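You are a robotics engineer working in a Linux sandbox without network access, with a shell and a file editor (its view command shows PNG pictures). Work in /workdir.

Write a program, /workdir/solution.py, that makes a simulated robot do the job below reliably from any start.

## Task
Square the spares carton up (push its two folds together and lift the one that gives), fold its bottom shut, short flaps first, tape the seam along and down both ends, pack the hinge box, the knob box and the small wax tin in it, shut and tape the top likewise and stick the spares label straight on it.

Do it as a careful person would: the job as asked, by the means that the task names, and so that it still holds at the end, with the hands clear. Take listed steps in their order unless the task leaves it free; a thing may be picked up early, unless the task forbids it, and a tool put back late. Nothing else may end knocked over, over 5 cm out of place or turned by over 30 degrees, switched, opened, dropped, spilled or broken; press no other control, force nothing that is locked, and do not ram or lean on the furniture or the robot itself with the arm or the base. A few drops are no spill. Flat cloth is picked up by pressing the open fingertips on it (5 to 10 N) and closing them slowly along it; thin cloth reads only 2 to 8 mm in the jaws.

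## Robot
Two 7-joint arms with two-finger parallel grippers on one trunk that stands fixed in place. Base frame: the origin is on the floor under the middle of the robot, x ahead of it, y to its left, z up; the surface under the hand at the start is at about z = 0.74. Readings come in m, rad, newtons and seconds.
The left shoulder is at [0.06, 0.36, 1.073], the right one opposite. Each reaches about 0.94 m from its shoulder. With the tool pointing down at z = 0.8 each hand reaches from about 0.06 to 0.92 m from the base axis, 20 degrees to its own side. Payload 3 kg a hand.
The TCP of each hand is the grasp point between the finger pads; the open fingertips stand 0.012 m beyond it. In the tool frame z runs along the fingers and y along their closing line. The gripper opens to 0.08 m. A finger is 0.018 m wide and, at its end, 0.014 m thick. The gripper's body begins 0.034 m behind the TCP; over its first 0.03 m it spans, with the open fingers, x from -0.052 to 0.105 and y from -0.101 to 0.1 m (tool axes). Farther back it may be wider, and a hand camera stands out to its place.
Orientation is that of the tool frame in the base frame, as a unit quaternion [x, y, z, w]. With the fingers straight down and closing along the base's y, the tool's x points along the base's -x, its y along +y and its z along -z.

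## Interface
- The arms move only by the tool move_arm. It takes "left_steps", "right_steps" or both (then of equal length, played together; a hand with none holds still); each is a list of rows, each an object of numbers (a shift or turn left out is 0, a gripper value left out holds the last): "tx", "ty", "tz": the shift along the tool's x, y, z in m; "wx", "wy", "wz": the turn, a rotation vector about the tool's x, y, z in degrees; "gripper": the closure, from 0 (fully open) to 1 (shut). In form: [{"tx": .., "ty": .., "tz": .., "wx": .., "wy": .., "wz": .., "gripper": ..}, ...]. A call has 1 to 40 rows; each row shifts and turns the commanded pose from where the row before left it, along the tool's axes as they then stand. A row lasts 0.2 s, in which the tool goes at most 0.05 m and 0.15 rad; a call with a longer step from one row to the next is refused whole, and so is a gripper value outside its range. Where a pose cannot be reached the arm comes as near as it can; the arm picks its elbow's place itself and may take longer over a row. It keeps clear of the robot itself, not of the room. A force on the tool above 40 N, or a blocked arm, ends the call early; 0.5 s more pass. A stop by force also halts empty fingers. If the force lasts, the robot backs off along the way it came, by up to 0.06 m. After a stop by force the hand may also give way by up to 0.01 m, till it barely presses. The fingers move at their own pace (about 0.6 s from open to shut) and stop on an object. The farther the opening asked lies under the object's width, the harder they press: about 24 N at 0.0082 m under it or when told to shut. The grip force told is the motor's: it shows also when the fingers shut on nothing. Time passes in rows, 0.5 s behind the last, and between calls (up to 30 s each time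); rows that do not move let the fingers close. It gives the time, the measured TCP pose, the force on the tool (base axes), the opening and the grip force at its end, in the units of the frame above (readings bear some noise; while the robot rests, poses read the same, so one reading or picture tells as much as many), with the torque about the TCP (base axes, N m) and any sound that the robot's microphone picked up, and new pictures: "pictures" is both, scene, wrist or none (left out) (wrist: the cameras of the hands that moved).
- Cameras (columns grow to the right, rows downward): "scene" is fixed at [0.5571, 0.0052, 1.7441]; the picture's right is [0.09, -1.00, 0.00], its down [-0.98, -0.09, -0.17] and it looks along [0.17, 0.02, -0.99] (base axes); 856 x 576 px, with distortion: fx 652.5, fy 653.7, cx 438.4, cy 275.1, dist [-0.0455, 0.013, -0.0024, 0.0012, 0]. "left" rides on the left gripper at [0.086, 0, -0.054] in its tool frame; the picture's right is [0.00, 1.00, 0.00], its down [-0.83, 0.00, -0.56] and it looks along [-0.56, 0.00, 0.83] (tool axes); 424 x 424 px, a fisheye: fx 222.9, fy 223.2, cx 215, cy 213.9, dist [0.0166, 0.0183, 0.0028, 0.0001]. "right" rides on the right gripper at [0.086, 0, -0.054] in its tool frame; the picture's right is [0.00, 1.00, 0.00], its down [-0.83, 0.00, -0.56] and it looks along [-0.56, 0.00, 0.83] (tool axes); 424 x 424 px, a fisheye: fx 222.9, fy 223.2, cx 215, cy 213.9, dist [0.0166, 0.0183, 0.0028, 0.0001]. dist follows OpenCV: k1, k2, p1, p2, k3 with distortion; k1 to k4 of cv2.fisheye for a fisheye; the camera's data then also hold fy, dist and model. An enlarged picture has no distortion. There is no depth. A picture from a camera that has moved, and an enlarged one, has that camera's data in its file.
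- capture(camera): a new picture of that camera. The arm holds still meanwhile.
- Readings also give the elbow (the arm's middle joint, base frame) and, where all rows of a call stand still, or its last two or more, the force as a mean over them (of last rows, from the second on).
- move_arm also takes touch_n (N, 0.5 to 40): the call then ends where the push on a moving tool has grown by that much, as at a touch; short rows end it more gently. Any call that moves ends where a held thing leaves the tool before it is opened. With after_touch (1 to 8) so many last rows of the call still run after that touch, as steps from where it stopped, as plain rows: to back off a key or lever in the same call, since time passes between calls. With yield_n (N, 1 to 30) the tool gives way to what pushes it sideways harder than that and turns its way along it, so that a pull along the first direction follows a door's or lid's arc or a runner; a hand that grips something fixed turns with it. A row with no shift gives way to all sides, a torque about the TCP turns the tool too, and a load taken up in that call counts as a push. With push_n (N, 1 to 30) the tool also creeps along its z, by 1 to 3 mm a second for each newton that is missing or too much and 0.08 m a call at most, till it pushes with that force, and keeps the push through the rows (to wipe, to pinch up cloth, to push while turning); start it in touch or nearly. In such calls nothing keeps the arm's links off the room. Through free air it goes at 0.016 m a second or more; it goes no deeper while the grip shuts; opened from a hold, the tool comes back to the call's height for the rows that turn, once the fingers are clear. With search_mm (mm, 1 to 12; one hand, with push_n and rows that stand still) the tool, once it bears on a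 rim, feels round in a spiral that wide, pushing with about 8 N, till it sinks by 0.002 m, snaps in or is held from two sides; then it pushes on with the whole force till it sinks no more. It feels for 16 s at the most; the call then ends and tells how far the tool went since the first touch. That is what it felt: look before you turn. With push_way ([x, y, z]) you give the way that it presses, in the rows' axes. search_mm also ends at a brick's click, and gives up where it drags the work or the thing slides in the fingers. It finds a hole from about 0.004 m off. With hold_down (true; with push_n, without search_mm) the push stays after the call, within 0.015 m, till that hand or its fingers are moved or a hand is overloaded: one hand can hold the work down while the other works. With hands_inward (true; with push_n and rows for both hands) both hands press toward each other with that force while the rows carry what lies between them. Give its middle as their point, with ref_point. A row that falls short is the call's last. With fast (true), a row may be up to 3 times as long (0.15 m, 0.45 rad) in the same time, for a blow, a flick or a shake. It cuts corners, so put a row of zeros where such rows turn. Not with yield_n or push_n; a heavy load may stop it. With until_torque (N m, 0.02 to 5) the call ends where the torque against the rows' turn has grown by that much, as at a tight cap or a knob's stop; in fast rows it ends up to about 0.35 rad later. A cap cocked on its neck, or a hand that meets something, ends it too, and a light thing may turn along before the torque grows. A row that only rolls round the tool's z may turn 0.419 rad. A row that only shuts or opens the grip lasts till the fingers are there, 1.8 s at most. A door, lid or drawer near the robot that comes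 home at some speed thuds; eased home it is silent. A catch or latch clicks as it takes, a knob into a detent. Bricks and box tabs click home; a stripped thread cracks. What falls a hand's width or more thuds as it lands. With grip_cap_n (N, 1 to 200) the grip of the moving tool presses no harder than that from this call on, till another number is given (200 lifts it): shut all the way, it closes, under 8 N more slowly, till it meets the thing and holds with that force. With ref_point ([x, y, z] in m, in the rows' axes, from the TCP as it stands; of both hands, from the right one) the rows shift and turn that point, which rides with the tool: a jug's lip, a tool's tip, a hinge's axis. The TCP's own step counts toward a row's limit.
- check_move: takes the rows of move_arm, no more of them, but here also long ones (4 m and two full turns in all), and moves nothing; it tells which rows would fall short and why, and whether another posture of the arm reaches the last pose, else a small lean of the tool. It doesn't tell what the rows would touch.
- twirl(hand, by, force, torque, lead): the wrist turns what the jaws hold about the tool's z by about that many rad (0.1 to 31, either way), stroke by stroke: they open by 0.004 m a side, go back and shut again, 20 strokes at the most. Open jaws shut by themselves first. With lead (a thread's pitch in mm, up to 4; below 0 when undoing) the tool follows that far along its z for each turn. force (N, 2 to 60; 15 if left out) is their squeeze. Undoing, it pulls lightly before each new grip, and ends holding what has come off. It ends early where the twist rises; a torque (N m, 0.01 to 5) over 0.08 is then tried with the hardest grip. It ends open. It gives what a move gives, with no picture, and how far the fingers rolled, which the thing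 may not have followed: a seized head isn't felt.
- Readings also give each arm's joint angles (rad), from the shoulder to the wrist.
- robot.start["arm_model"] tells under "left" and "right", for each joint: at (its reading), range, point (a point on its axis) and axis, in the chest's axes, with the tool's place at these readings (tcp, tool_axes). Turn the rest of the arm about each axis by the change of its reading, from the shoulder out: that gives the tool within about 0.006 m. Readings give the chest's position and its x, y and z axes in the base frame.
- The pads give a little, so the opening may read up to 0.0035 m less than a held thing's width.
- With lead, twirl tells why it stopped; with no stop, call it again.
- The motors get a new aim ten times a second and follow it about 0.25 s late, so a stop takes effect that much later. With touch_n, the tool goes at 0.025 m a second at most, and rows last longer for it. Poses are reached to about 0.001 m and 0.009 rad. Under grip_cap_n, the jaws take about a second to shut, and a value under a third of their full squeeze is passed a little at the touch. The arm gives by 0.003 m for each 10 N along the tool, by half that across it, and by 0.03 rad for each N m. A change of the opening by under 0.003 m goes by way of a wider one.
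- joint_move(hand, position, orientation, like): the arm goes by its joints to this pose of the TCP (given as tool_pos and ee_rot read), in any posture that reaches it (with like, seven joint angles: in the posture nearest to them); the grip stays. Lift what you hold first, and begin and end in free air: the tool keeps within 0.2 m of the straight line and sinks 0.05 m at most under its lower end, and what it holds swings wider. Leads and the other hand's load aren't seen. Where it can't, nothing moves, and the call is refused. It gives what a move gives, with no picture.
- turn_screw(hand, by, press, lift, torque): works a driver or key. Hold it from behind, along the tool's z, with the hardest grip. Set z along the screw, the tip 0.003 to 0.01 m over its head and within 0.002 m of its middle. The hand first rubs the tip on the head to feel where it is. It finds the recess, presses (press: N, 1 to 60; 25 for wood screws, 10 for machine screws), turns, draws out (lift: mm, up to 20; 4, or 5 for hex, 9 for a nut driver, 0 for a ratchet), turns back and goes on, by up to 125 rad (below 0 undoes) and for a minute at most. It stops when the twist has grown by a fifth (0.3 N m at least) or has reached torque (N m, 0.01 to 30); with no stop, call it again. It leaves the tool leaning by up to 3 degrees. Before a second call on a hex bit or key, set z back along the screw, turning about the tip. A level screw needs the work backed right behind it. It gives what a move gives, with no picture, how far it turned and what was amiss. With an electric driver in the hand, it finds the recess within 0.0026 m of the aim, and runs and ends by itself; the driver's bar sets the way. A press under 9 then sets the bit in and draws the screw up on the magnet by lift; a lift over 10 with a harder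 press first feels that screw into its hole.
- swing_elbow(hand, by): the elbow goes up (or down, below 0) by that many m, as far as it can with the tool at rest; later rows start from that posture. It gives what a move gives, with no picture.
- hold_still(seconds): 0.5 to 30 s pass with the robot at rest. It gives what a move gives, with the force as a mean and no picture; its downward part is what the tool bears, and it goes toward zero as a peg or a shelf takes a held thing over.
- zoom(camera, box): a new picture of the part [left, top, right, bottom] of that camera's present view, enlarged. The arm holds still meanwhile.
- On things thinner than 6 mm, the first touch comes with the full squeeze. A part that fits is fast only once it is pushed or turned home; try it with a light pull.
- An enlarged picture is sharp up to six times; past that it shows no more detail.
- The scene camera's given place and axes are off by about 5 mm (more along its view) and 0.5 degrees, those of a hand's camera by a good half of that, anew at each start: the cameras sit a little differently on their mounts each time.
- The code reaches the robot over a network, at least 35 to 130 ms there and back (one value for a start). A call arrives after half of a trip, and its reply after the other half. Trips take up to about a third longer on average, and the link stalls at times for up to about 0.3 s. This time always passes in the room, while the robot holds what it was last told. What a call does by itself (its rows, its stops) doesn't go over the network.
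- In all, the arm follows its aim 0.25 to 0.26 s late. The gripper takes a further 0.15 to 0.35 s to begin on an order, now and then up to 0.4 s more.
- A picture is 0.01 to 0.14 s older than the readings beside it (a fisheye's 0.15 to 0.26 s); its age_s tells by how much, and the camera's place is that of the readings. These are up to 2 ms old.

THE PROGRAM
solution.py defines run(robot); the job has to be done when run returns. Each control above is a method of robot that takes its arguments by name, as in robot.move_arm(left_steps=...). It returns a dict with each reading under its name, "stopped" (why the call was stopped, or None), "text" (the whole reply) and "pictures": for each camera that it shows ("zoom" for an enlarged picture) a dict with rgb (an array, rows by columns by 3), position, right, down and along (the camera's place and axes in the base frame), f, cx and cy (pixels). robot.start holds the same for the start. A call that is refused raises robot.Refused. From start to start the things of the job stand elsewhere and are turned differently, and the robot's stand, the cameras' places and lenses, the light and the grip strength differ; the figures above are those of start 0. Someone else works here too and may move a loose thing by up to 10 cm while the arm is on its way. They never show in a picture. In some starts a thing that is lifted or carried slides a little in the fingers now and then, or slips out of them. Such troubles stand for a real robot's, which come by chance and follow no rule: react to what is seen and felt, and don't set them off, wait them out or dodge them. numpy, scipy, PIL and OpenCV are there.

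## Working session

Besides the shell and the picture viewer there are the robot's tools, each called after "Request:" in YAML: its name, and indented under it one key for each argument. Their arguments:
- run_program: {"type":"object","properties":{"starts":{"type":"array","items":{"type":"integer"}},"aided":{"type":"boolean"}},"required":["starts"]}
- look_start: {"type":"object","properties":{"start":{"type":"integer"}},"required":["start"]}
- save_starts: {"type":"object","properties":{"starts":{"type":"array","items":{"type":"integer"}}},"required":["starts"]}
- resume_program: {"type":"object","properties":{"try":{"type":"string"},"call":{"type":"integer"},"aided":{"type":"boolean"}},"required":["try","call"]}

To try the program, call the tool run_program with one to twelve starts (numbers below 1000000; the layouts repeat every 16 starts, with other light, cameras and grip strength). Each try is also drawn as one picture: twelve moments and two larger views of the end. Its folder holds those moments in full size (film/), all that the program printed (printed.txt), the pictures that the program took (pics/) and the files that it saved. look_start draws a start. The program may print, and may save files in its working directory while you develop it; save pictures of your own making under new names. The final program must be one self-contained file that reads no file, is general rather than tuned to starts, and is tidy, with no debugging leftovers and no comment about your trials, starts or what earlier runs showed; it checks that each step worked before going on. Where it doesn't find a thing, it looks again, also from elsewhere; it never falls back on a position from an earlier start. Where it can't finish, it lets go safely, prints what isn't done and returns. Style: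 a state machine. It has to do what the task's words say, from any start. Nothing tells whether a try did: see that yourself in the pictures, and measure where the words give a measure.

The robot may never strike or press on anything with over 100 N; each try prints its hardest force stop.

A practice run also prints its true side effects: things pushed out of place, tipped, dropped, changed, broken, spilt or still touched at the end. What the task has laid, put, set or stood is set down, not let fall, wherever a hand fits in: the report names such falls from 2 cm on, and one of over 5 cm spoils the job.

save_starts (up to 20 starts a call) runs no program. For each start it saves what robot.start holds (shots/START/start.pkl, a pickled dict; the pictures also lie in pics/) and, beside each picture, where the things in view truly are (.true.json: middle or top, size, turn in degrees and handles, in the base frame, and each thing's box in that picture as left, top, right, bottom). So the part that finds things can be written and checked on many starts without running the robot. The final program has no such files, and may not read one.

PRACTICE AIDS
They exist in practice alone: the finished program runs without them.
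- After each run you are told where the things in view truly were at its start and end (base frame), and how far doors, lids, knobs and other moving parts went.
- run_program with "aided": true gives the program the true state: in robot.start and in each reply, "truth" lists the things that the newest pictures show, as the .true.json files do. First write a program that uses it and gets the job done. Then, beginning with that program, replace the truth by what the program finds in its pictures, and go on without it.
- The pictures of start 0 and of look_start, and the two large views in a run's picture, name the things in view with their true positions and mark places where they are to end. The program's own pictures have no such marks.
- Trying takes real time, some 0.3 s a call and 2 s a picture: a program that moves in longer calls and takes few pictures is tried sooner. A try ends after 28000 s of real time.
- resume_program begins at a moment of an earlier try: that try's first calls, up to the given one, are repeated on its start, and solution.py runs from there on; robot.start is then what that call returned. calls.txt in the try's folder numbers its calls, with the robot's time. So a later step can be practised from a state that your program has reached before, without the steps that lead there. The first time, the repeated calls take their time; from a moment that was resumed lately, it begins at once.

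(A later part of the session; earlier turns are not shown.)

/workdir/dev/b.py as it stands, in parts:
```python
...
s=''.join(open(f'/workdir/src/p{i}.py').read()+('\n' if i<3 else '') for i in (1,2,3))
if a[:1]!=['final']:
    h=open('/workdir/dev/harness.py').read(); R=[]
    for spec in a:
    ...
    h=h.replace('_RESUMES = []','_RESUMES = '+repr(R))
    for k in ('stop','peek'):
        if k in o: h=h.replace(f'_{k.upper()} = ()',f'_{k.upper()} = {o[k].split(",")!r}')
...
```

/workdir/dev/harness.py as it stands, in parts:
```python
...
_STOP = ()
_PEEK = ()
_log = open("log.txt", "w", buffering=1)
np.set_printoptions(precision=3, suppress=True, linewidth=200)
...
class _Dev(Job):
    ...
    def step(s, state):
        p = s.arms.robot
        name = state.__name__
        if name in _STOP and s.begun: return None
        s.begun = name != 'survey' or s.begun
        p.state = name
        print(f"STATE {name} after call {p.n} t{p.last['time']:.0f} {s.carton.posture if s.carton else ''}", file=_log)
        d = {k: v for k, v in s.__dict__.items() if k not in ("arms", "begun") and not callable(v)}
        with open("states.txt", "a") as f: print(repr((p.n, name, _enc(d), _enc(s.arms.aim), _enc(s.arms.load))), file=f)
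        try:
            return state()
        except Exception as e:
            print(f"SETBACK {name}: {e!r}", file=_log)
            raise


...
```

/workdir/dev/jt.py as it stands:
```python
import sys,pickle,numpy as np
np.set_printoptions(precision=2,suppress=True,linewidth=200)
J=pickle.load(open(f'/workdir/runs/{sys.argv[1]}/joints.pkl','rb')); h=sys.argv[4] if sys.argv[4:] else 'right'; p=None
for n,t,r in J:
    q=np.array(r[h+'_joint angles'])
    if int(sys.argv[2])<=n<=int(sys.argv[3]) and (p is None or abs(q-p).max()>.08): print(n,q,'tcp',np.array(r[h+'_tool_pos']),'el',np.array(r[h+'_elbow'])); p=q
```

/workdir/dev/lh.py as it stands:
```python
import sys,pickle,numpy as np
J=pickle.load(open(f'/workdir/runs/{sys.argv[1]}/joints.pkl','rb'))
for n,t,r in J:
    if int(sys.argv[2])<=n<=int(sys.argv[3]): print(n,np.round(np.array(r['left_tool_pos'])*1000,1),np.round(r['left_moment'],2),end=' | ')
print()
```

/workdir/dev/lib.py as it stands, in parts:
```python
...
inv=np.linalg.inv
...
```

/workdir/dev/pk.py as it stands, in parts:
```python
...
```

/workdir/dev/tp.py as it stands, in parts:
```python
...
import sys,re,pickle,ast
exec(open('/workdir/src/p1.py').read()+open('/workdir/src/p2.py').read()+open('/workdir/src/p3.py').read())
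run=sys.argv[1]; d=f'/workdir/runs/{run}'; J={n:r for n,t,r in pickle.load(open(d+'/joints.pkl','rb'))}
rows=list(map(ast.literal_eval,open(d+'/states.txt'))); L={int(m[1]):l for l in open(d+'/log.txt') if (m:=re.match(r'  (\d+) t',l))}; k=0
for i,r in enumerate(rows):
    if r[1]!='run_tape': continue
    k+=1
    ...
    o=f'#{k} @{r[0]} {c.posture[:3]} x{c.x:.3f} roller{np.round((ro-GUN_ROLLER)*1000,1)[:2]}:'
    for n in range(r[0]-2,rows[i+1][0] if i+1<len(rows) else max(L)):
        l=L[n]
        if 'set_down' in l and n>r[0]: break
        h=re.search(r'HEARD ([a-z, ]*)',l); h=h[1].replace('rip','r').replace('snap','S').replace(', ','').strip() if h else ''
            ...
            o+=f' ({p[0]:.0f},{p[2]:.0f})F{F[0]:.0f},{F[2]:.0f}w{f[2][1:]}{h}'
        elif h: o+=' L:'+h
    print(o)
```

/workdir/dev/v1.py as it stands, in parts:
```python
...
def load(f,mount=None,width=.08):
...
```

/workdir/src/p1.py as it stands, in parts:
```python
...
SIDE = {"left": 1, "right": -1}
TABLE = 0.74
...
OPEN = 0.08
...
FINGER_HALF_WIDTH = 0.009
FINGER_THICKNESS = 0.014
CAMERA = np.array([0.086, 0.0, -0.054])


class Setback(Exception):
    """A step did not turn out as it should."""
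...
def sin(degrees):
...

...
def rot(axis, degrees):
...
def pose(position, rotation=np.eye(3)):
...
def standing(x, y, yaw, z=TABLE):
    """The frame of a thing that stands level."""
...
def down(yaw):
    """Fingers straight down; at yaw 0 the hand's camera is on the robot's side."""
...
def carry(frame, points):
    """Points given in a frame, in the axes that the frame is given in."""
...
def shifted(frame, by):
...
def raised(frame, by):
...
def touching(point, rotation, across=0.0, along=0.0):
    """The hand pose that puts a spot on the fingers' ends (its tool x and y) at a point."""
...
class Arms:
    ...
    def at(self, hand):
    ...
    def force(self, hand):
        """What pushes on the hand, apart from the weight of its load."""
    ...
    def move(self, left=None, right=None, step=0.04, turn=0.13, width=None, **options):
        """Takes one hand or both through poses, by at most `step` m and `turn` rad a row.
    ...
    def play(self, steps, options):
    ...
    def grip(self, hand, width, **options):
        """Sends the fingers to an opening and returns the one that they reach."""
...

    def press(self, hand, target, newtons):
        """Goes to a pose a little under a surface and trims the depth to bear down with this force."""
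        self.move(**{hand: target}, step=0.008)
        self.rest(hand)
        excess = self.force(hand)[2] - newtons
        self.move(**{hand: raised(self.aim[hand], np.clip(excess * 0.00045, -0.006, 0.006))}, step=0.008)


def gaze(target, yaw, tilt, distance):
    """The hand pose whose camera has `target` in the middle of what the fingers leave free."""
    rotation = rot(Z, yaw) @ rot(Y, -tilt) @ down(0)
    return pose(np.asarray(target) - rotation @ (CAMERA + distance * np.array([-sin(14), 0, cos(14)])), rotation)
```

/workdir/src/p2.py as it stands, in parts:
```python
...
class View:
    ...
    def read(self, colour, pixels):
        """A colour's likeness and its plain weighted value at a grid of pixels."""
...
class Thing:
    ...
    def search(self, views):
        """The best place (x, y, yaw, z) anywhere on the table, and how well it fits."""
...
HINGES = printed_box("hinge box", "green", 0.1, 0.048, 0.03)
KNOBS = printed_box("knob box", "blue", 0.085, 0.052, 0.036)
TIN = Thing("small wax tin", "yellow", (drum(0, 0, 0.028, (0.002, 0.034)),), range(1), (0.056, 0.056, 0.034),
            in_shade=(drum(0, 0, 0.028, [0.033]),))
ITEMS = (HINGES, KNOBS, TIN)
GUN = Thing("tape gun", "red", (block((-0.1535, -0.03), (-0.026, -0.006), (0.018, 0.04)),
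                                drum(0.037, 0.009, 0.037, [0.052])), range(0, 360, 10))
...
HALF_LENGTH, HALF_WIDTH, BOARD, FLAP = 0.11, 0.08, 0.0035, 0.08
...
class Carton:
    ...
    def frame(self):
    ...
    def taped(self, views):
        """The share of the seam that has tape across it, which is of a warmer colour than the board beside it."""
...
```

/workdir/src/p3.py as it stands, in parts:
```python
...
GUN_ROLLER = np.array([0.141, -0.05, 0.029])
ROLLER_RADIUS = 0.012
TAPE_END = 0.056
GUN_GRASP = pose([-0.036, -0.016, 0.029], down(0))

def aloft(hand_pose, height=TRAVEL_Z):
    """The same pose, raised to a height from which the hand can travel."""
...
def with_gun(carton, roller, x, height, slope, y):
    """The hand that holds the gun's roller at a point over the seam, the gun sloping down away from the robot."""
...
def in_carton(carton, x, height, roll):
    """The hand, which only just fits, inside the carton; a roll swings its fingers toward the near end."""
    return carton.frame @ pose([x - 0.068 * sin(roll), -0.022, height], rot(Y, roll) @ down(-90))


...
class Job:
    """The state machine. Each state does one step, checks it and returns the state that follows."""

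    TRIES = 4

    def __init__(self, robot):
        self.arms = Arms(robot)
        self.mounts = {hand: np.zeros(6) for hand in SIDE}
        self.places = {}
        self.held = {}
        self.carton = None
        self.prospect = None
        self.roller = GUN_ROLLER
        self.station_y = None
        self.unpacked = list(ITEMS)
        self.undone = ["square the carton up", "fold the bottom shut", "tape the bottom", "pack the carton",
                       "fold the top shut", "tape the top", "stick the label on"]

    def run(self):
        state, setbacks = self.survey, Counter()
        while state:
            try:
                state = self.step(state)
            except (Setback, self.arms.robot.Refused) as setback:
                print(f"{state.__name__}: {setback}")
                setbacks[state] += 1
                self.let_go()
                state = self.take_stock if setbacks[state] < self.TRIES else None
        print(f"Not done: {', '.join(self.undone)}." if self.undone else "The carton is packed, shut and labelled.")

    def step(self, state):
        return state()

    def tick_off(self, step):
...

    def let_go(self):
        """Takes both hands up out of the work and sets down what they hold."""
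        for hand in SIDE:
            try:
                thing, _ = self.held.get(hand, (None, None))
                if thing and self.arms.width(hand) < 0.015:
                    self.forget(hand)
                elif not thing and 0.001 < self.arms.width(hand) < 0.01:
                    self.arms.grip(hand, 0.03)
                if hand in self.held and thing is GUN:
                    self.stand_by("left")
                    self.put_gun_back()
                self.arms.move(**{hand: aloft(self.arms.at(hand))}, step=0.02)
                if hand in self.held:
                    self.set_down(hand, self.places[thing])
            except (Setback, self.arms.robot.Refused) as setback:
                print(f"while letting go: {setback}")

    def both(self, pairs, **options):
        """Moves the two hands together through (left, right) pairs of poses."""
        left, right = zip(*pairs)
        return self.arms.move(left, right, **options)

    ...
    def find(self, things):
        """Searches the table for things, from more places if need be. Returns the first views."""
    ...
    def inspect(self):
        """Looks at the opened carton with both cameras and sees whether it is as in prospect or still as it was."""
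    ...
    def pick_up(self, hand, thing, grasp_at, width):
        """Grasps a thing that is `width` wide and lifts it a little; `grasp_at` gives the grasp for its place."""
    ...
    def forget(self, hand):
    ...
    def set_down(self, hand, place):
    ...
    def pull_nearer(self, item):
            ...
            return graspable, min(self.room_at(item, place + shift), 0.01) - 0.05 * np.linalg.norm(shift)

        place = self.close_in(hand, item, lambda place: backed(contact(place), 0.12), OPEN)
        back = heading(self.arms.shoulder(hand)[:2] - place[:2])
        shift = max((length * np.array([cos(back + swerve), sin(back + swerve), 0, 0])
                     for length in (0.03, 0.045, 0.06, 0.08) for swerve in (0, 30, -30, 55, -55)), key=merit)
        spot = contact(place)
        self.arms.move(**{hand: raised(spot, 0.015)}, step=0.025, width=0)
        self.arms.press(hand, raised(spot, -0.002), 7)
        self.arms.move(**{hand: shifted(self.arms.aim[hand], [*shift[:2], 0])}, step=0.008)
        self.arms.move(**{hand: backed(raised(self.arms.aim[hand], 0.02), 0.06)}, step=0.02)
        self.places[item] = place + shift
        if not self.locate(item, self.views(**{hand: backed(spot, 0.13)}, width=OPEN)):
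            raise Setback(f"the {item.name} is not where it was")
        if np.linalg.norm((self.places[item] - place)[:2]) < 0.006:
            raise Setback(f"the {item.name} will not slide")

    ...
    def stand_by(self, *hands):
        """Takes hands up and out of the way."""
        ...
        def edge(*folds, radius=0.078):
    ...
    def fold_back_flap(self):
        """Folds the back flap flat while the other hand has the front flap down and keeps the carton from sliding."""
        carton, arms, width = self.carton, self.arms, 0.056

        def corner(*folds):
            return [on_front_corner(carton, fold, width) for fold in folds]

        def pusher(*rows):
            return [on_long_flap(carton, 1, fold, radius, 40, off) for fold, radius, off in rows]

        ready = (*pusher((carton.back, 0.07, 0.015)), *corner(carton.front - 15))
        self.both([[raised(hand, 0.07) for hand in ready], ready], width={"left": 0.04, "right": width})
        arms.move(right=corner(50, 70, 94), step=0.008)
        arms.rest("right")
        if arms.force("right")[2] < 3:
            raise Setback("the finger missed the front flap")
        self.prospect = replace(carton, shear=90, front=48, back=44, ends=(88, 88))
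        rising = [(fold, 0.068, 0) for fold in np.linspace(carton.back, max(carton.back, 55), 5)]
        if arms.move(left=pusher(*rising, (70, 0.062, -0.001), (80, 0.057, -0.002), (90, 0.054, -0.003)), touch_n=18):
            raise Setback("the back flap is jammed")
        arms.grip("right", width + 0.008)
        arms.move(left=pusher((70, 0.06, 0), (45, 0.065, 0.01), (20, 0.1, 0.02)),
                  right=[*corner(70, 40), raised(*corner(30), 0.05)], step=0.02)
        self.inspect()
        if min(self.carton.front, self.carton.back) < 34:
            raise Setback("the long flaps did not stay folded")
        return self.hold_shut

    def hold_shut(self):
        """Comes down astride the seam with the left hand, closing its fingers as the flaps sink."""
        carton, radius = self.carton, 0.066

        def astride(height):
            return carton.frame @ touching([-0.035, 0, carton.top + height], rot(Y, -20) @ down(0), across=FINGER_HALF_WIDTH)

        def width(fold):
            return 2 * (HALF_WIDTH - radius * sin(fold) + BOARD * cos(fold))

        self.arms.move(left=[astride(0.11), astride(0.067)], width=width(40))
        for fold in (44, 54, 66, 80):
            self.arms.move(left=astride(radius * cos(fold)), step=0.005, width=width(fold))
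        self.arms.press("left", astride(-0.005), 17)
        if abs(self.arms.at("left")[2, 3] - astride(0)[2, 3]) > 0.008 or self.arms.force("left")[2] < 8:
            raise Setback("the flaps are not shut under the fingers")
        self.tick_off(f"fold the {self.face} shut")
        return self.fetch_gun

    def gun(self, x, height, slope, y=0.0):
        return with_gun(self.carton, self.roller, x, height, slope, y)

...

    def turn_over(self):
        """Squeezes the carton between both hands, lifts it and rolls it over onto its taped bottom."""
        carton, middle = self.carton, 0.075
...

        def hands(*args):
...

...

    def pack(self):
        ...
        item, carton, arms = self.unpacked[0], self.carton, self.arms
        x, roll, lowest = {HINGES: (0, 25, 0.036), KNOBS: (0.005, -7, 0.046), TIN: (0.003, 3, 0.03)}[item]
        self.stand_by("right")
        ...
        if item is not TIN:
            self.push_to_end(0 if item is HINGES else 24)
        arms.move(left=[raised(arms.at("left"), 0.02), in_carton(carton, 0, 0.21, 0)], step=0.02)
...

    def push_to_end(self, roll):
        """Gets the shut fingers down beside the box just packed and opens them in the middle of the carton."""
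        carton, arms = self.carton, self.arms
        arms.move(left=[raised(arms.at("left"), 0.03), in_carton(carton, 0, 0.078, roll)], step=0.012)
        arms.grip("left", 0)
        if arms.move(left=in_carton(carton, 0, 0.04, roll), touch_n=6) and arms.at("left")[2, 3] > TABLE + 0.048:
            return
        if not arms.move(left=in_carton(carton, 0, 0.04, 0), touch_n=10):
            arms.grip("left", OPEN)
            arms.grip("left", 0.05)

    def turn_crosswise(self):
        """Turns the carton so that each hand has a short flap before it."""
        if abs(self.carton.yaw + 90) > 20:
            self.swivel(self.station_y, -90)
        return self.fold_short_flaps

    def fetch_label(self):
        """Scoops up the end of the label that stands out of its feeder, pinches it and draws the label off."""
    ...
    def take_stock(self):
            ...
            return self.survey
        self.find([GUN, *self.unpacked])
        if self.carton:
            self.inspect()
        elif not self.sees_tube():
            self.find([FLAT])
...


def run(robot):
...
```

```bash
cd /workdir; cp -r src dev/src_ctx8
python3 - <<'E'
import re
p1=open('src/p1.py').read(); p3=open('src/p3.py').read()
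def sub(s,a,b):
    assert s.count(a)==1,(s.count(a),a); return s.replace(a,b)
def cut(s,a,b,new):
    i=s.index(a); j=s.index(b,i); return s[:i]+new+s[j:]
p1=cut(p1,'    def press(self, hand, target, newtons):','def gaze','''    def push(self, hand, direction, newtons, seconds=1.5, **options):
        """Creeps along a direction till the hand bears on something with this force."""
        way = [float(part) for part in self.aim[hand][:3, :3].T @ direction]
        self.play({f"{hand}_steps": [{}] * round(seconds / 0.2)}, dict(options, push_n=newtons, push_way=way))
        self.aim[hand] = shifted(self.at(hand), GIVE * newtons * direction)


''')
p1=sub(p1,'CAMERA = np.array([0.086, 0.0, -0.054])\n','CAMERA = np.array([0.086, 0.0, -0.054])\nGIVE = 0.0005  # metres by which the arm gives way for each newton\n')
p3=sub(p3,'TAPE_END = 0.056\n','TAPE_END = 0.047\nHANDLE = 0.022\n')
p3=sub(p3,'''        self.roller = GUN_ROLLER
        self.station_y''','''        self.roller = GUN_ROLLER
        self.gun_home = None
        self.station_y''')
p3=cut(p3,'    def run(self):','    def step(','''    def run(self):
        state, visits, setbacks = self.survey, Counter(), Counter()
        while state:
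            stage = state, len(self.undone)
            visits[stage] += 1
            try:
                state = self.step(state) if visits[stage] <= self.MOST_VISITS else None
            except (Setback, self.arms.robot.Refused) as setback:
                print(f"{state.__name__}: {setback}")
                setbacks[stage] += 1
                self.let_go()
                state = self.take_stock if setbacks[stage] < self.MOST_TRIES else None
        print(f"Not done: {', '.join(self.undone)}." if self.undone else "The carton is packed, shut and labelled.")

''')
p3=sub(p3,'    TRIES = 4\n','    MOST_TRIES = 5\n    MOST_VISITS = 25\n')
p3=cut(p3,'    def let_go(self):','    def both(','''    def let_go(self):
        """Takes both hands up out of the work and sets down what they hold; a hand that steadies the carton is last."""
        for hand in ("right", "left"):
            try:
                thing, _ = self.held.get(hand, (None, None))
                if thing and self.arms.width(hand) < 0.015:
                    self.forget(hand)
                    if thing is GUN and self.gun_home is None:
                        self.gun_home = self.places[GUN]
                elif thing is GUN:
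                    self.put_gun_back()
                elif not thing and 0.001 < self.arms.width(hand) < 0.01:
                    self.arms.grip(hand, 0.03)
                self.arms.move(**{hand: aloft(self.arms.at(hand))}, step=0.02)
                if hand in self.held:
                    self.set_down(hand, self.places[thing])
            except (Setback, self.arms.robot.Refused) as setback:
                print(f"while letting go: {setback}")

''')
p3=sub(p3,'''        self.arms.press(hand, raised(spot, -0.002), 7)
''','''        self.arms.move(**{hand: spot}, step=0.008)
        self.arms.push(hand, -Z, 7)
''')
p3=sub(p3,'''        arms.grip("right", width + 0.008)
        arms.move(left=pusher((70, 0.06, 0), (45, 0.065, 0.01), (20, 0.1, 0.02)),
                  right=[*corner(70, 40), raised(*corner(30), 0.05)], step=0.02)
''','''        arms.grip("right", width + 0.008)
        with suppress(Setback):  # Leaving the corner can feel to the robot like losing a load.
            arms.move(left=pusher((70, 0.06, 0), (45, 0.065, 0.01), (20, 0.1, 0.02)),
                      right=[*corner(70, 40), raised(*corner(30), 0.05)], step=0.02)
''')
p3=sub(p3,'''        self.arms.press("left", astride(-0.005), 17)
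        if abs(self.arms.at("left")[2, 3] - astride(0)[2, 3]) > 0.008 or self.arms.force("left")[2] < 8:
            raise Setback("the flaps are not shut under the fingers")
''','''        self.hold_down(astride(0))
''')
p3=cut(p3,'    def gun(self, x, height','    def turn_over(','''    def hold_down(self, spot):
        """Leaves the left hand bearing on the shut flaps."""
        self.arms.move(left=raised(spot, -0.004), step=0.008)
        self.arms.push("left", -Z, 17, hold_down=True)
        if abs(self.arms.at("left")[2, 3] - spot[2, 3]) > 0.006:
            raise Setback("the flaps are not shut under the fingers")

    def gun(self, x, height, slope, y=0.0):
        return with_gun(self.carton, self.roller, x, height, slope, y)

    def roller_place(self):
        """Where the roller is, from the middle of the seam."""
        gun = np.linalg.inv(self.carton.frame) @ self.arms.at("right") @ np.linalg.inv(GUN_GRASP)
        return carry(gun, self.roller) - self.carton.top * Z

    def meet(self, normal, distance, newtons):
        """Puts the roller against the face of the carton that lies at a distance along its normal. Returns its place."""
        self.arms.push("right", -self.carton.frame[:3, :3] @ normal, newtons, seconds=4)
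        if abs(self.roller_place() @ normal - distance - ROLLER_RADIUS) > 0.022:
            raise Setback("the roller does not meet the carton")
        return self.roller_place()

    def roll(self, *way, step=0.006):
        """Takes the roller through some (x, height, slope) and listens whether the tape stays whole."""
        self.arms.move(right=[self.gun(*spot) for spot in way], step=step)
        if "snap" in self.arms.sounds:
            raise Setback("the tape tore")

    def check_tape_ran(self):
        if "rip" not in self.arms.sounds:
            raise Setback("the tape did not run")
        self.arms.sounds = ""

    def over_gun_place(self):
        return pose([0.6, self.places[GUN][1] + 0.06, 1.03], down(0))

    def put_gun_back(self):
        """Takes the gun off the carton, if it is at work there, then the left hand, and lays the gun where it was."""
        hand = self.arms.at("right")
        if hand[2, 2] > -0.5:
            x, y, height = self.roller_place()
            clear = shifted(hand, [0.03 * np.sign(x) * (height < -0.005), 0, 0])
            self.arms.move(right=[clear, raised(clear, max(0.055 - height, 0))], step=0.012)
            self.arms.move(left=[raised(self.arms.at("left"), 0.04), shifted(self.arms.at("left"), [0, 0.04, 0.1])])
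            self.arms.move(right=[self.gun(max(x, -0.04), max(height, 0.07), 45, min(y, -0.16)), self.over_gun_place()],
                           step=0.03, turn=0.1)
        self.set_down("right", self.places[GUN])

    def return_gun(self):
        """Lays a gun that has slipped back where it belongs; a shallow grasp keeps the hand above the label feeder."""
        self.stand_by(*SIDE)
        self.pick_up("right", GUN, lambda place: raised(standing(*place) @ GUN_GRASP, 0.014), HANDLE)
        self.set_down("right", self.gun_home)
        self.gun_home = None
        return self.take_stock

    def fetch_gun(self):
        """Takes up the tape gun and brings its roller behind the carton's far wall."""
        self.roller = GUN_ROLLER
        self.pick_up("right", GUN, lambda place: standing(*place) @ GUN_GRASP, HANDLE)
        self.arms.move(right=[aloft(self.arms.at("right"), 0.97), self.over_gun_place(), self.gun(0.145, 0.06, 45, -0.2),
                              self.gun(0.145, 0.04, 80)], step=0.03, turn=0.1)
        self.arms.move(right=self.gun(0.14, -TAPE_END, 80), step=0.02)
        return self.tape_far_end

    def tape_far_end(self):
        """Rolls the tape up the far wall and sets the roller down on the top, just past the edge that would catch it."""
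        self.arms.sounds = ""
        x = self.meet(X, HALF_LENGTH + BOARD, 3)[0] - 0.005
        self.arms.move(right=self.gun(x, 0.008 - TAPE_END, 80), step=0.004)
        self.arms.sounds = self.arms.sounds.replace("snap", "")
        self.roll((x, 0.022, 80), (x - 0.013, 0.022, 80))
        self.check_tape_ran()
        self.roller = self.roller + (self.meet(Z, 0, 4)[2] - ROLLER_RADIUS) * X
        self.roll((0.095, 0.008, 80), (0.062, 0.008, 83))
        return self.tape_seam

    def tape_seam(self):
        """Moves the left hand out of the gun's way, to beside the seam, and rolls on to past the near edge."""
        carton, arms = self.carton, self.arms

        def beside_seam(height):
            return carton.frame @ touching([0, 0.06, carton.top + height], rot(X, -42) @ down(-90), across=FINGER_HALF_WIDTH)

        self.prospect = replace(carton, front=90, back=90, ends=(90, 90))
        lifted = shifted(arms.aim["left"], [-0.01, 0, 0.055])
        arms.move(left=[lifted, pose(lifted[:3, 3] + [-0.02, 0.04, 0], down(-45)), shifted(beside_seam(0.05), [-0.04, 0.03, 0]),
                        beside_seam(0.02)])
        self.hold_down(beside_seam(0))
        self.roll((-0.02, 0.004, 55), (-0.1, 0.001, 22), step=0.012)
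        self.check_tape_ran()
        return self.tape_near_end

    def tape_near_end(self):
        """Goes wide of the near edge, rolls the tape down the wall and tips the gun till its blade cuts."""
        self.roll((-0.14, 0.001, 22), (-0.14, -0.009, 22), step=0.005)
        x = self.meet(-X, HALF_LENGTH + BOARD, 4)[0] + 0.003
        self.roll((x, -0.015, 22), (x, -TAPE_END, 22), step=0.005)
        self.check_tape_ran()
        for slope in (40, 50, 56, 62, 70):
            self.arms.move(right=self.gun(x - 0.00045 * max(slope - 50, 0), -TAPE_END, slope), step=0.008)
            if "snap" in self.arms.sounds:
                return self.check_tape
        raise Setback("the tape was not cut")

    def check_tape(self):
        """Puts the gun back and looks whether the tape holds the flaps shut all along the seam."""
        self.put_gun_back()
        views = self.inspect()
        if min(self.carton.front, self.carton.back) < 75 or self.carton.taped(views) < 0.95:
            raise Setback("the tape does not cover the seam")
        self.tick_off(f"tape the {self.face}")
        return self.fetch_label if self.face == "top" else self.turn_over

''')
p3=sub(p3,'{HINGES: (0, 25, 0.036), KNOBS: (0.005, -7, 0.046), TIN: (0.003, 3, 0.03)}','{KNOBS: (0, 26, 0.04), HINGES: (0.006, -7, 0.044), TIN: (0.003, 3, 0.03)}')
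p3=sub(p3,'self.push_to_end(0 if item is HINGES else 24)','self.push_to_end(-3 if item is KNOBS else 27)')
p3=cut(p3,'    def push_to_end(','    def turn_crosswise(','''    def push_to_end(self, roll):
        """Gets the shut fingers down beside the box just packed, sweeps them to the middle and opens them there.

        Fingers that come down on the box itself drag it along a little, which makes room for the next try.
        """
        carton, arms = self.carton, self.arms
        for _ in range(3):
            arms.move(left=[raised(arms.at("left"), 0.025), in_carton(carton, 0, 0.072, roll)], step=0.012)
            arms.grip("left", 0)
            blocked = arms.move(left=in_carton(carton, 0, 0.041, roll), touch_n=4)
            height = max(arms.at("left")[2, 3] - TABLE - 0.004 * blocked - 0.00018 * abs(roll), 0.036)
            arms.move(left=in_carton(carton, 0, height, 0), step=0.008, turn=0.06)
            if not blocked:
                arms.grip("left", OPEN)
                arms.grip("left", 0.05)
                return

''')
p3=sub(p3,'[x - 0.068 * sin(roll), -0.022, height]','[x - 0.068 * sin(roll), -0.025, height]')
p3=sub(p3,'''        self.find([GUN, *self.unpacked])
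''','''        self.find([GUN, *self.unpacked])
        if self.gun_home is not None:
            return self.return_gun
''')
open('src/p1.py','w').write(p1); open('src/p3.py','w').write(p3)
p2=open('src/p2.py').read(); p2=sub(p2,'ITEMS = (HINGES, KNOBS, TIN)','ITEMS = (KNOBS, HINGES, TIN)'); open('src/p2.py','w').write(p2)
E
cat dev/chk.py; cat dev/dry.py | head -60; python3 dev/lg.py 042_start228 s | head -2;  python3 dev/lg.py 042_start231 s | head -1
```

```text
import ast,builtins,sys
src=open('/workdir/solution.py').read(); t=ast.parse(src)
d=set(dir(builtins))
for n in ast.walk(t):
    if isinstance(n,ast.Name) and not isinstance(n.ctx,ast.Load): d.add(n.id)
    elif isinstance(n,(ast.FunctionDef,ast.ClassDef)): d.add(n.name)
    elif isinstance(n,ast.arg): d.add(n.arg)
    elif isinstance(n,ast.alias): d.add((n.asname or n.name).split('.')[0])
    elif isinstance(n,ast.ExceptHandler) and n.name: d.add(n.name)
bad={(n.id,n.lineno) for n in ast.walk(t) if isinstance(n,ast.Name) and n.id not in d}
if bad: print('UNDEFINED',bad)
# kinematic dry run with ideal perception
import sys,pickle
from kin import Kin
from lay import layout
import lib
src=''.join(open(f'/workdir/src/p{i}.py').read() for i in (1,2,3)); exec(src)
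class Refused(Exception): pass
class Fake:
    Refused=Refused
    def __init__(s,n):
        st=pickle.load(open(f'/workdir/shots/{n}/start.pkl','rb')); s.start=st; s.k={h:Kin(h,st) for h in SIDE}; s.q={h:s.k[h].at for h in SIDE}
        s.T={h:pose(st[h+'_tool_pos'],Rotation.from_quat(st[h+'_ee_rot']).as_matrix()) for h in SIDE}; s.w=dict(left=.08,right=.08); s.t=0; s.state=''; s.worst={}; s.job=None; s.expect=.003
    def move_arm(s,**kw):
        for h in SIDE:
            rows=kw.get(h+'_steps',[]); assert len(rows)<=40
            for r in rows:
                t=np.array([r.get(k,0) for k in('tx','ty','tz')]); w=np.radians([r.get(k,0) for k in('wx','wy','wz')]); assert np.linalg.norm(t)<=.05 and np.linalg.norm(w)<=.15,(t,w)
                s.T[h]=s.T[h]@pose(t,Rotation.from_rotvec(w).as_matrix())
                if 'gripper' in r: s.w[h]=max(.08*(1-r['gripper']),s.expect if len(rows)==1 else 0)
                if np.linalg.norm(t)+np.linalg.norm(w)>0:
                    s.q[h],e=s.k[h].ik(s.T[h],s.q[h],7,.1)
                    if e>.004 and abs(s.q[h][0])>1.5: s.q[h],e=s.k[h].ik(s.T[h],np.r_[s.k[h].at[:3],s.q[h][3:]],40,.1)
                    m=s.k[h].margin(s.q[h]); key=(s.state,h)
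                    if e>.004 and e>s.worst.get(key,(0,))[0]: s.worst[key]=(round(e,3),int(m.argmin()+1),round(m.min(),2),s.T[h][:3,3].round(2).tolist(),round(heading(-s.T[h][:3,0])))
        s.t+=.2*max(len(kw.get(h+'_steps',[])) for h in SIDE)+.6
        r={'stopped':None,'heard':'rip snap','chest position':s.start['chest position'],'pictures':{}}
        for h in SIDE: r.update({h+'_joint angles':[0]*7,h+'_tool_pos':s.T[h][:3,3],h+'_ee_rot':Rotation.from_matrix(s.T[h][:3,:3]).as_quat(),h+'_ft_force':[0,10*SIDE[h]*(s.state=='square_up'),0],h+'_grip_width':s.w[h]})
        return r
def dry(n):
    L=layout(n); R=Fake(n); pl=lambda T: np.array([T[0,3],T[1,3],heading(T[:3,0]),TABLE])
    truth={FLAT:pl(L['carton']),GUN:pl(L['gun']),LABEL:pl(L['label']),HINGES:pl(L['hinge']),KNOBS:pl(L['knob']),TIN:pl(L['tin'])}
    Thing.search=lambda s,v: (truth[s],1); Thing.fit=lambda s,v,p,**k: (np.array(p),0 if s is LABEL and R.w['right']<.01 else 1); Carton.fit=lambda s,v:(s,1)
    globals()['fit']=lambda v,c,m,g,*a,**k:(np.array(g),1); log=[]
    class J(Job):
        def views(s,width=None,**w): s.arms.move(**w,width=width); s.arms.rest(*w); return []
        def step(s,st): R.state=st.__name__+('2' if s.carton and s.carton.posture=='upright' else ''); return st()
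        def pick_up(s,h,t,g,w):
            R.expect=w; super().pick_up(h,t,g,w); R.expect=.003; G=s.held[h][1]
            if t is not GUN and 'clear' in R.state: log.append(f'{h[0]}:{t.name[:4]} lean{np.degrees(np.arccos(min(1,-G[2,2]))):.0f}')
        def set_down(s,h,p):
            if 'clear' in R.state: log.append(f'->({p[0]:.2f},{p[1]:.2f}) room{s.room_at(s.held[h][0],p)*1000:.0f}')
            super().set_down(h,p)
        def pull_nearer(s,i): p=s.places[i]; super().pull_nearer(i); log.append(f'pull {i.name[:4]} {(s.places[i]-p)[:2].round(2)} room{s.room_at(i,s.places[i])*1000:.0f}')
    j=J(R); j.run(); print(n,'ys %.2f t %.0f'%(j.station_y,R.t),' '.join(log))
    for k,v in R.worst.items(): print('     ',k,*v)
for n in map(int,sys.argv[1:]): dry(n)
survey@0 clear_space@6 clear_space@17 clear_space@28 clear_space@39 place_flat@39 square_up@47 stand_up@62 fold_short_flaps@71 turn_lengthwise@76 spread_back_flap@85 fold_front_flap@90 fold_back_flap@99 hold_shut@107 fetch_gun@115 run_tape@126 
   SETBACK run_tape: Setback('the tape did not run in one piece')
survey@0 clear_space@6 clear_space@17 place_flat@17 square_up@25 stand_up@38 fold_short_flaps@48 turn_lengthwise@53 spread_back_flap@61 fold_front_flap@66 fold_back_flap@76 
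```

```bash
cd /workdir; sed -i 's/self.push_to_end(-3 if/self.push_to_end(-5 if/' src/p3.py
python3 - <<'E'
h=open('dev/harness.py').read()
h=h.replace('_PEEK = ()','_PEEK = ()\n_QUIT = ()').replace('''        if name in _STOP and s.begun: return None
''','''        if (name in _STOP and s.begun) or getattr(p, "quit_now", None) is True: return None
''').replace('''            print(f"SETBACK {name}: {e!r}", file=_log)
''','''            print(f"SETBACK {name}: {e!r}", file=_log)
            if any(name.startswith(q) for q in _QUIT): p.quit_now = True
''')
open('dev/harness.py','w').write(h)
b=open('dev/b.py').read().replace("('stop','peek')","('stop','peek','quit')"); open('dev/b.py','w').write(b)
t=open('dev/tp.py').read()
t=t.replace("r[1]!='run_tape'","r[1]!='tape_far_end'").replace("range(r[0]-2,rows[i+1][0] if i+1<len(rows) else max(L))","range(r[0],min(r[0]+30,max(L)+1))").replace("if 'set_down' in l and n>r[0]: break","if ('set_down' in l or 'views' in l) and n>r[0]: break")
t=t.replace("elif h: o+=' L:'+h","elif 'push' in l: o+=' L'+re.search(r' f\\[(.*?)\\]',l)[1].split()[2]+h")
open('dev/tp.py','w').write(t)
E
python3 dev/b.py quit=tape_,check_tape,hold_shut
```

```text
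(no output)
```

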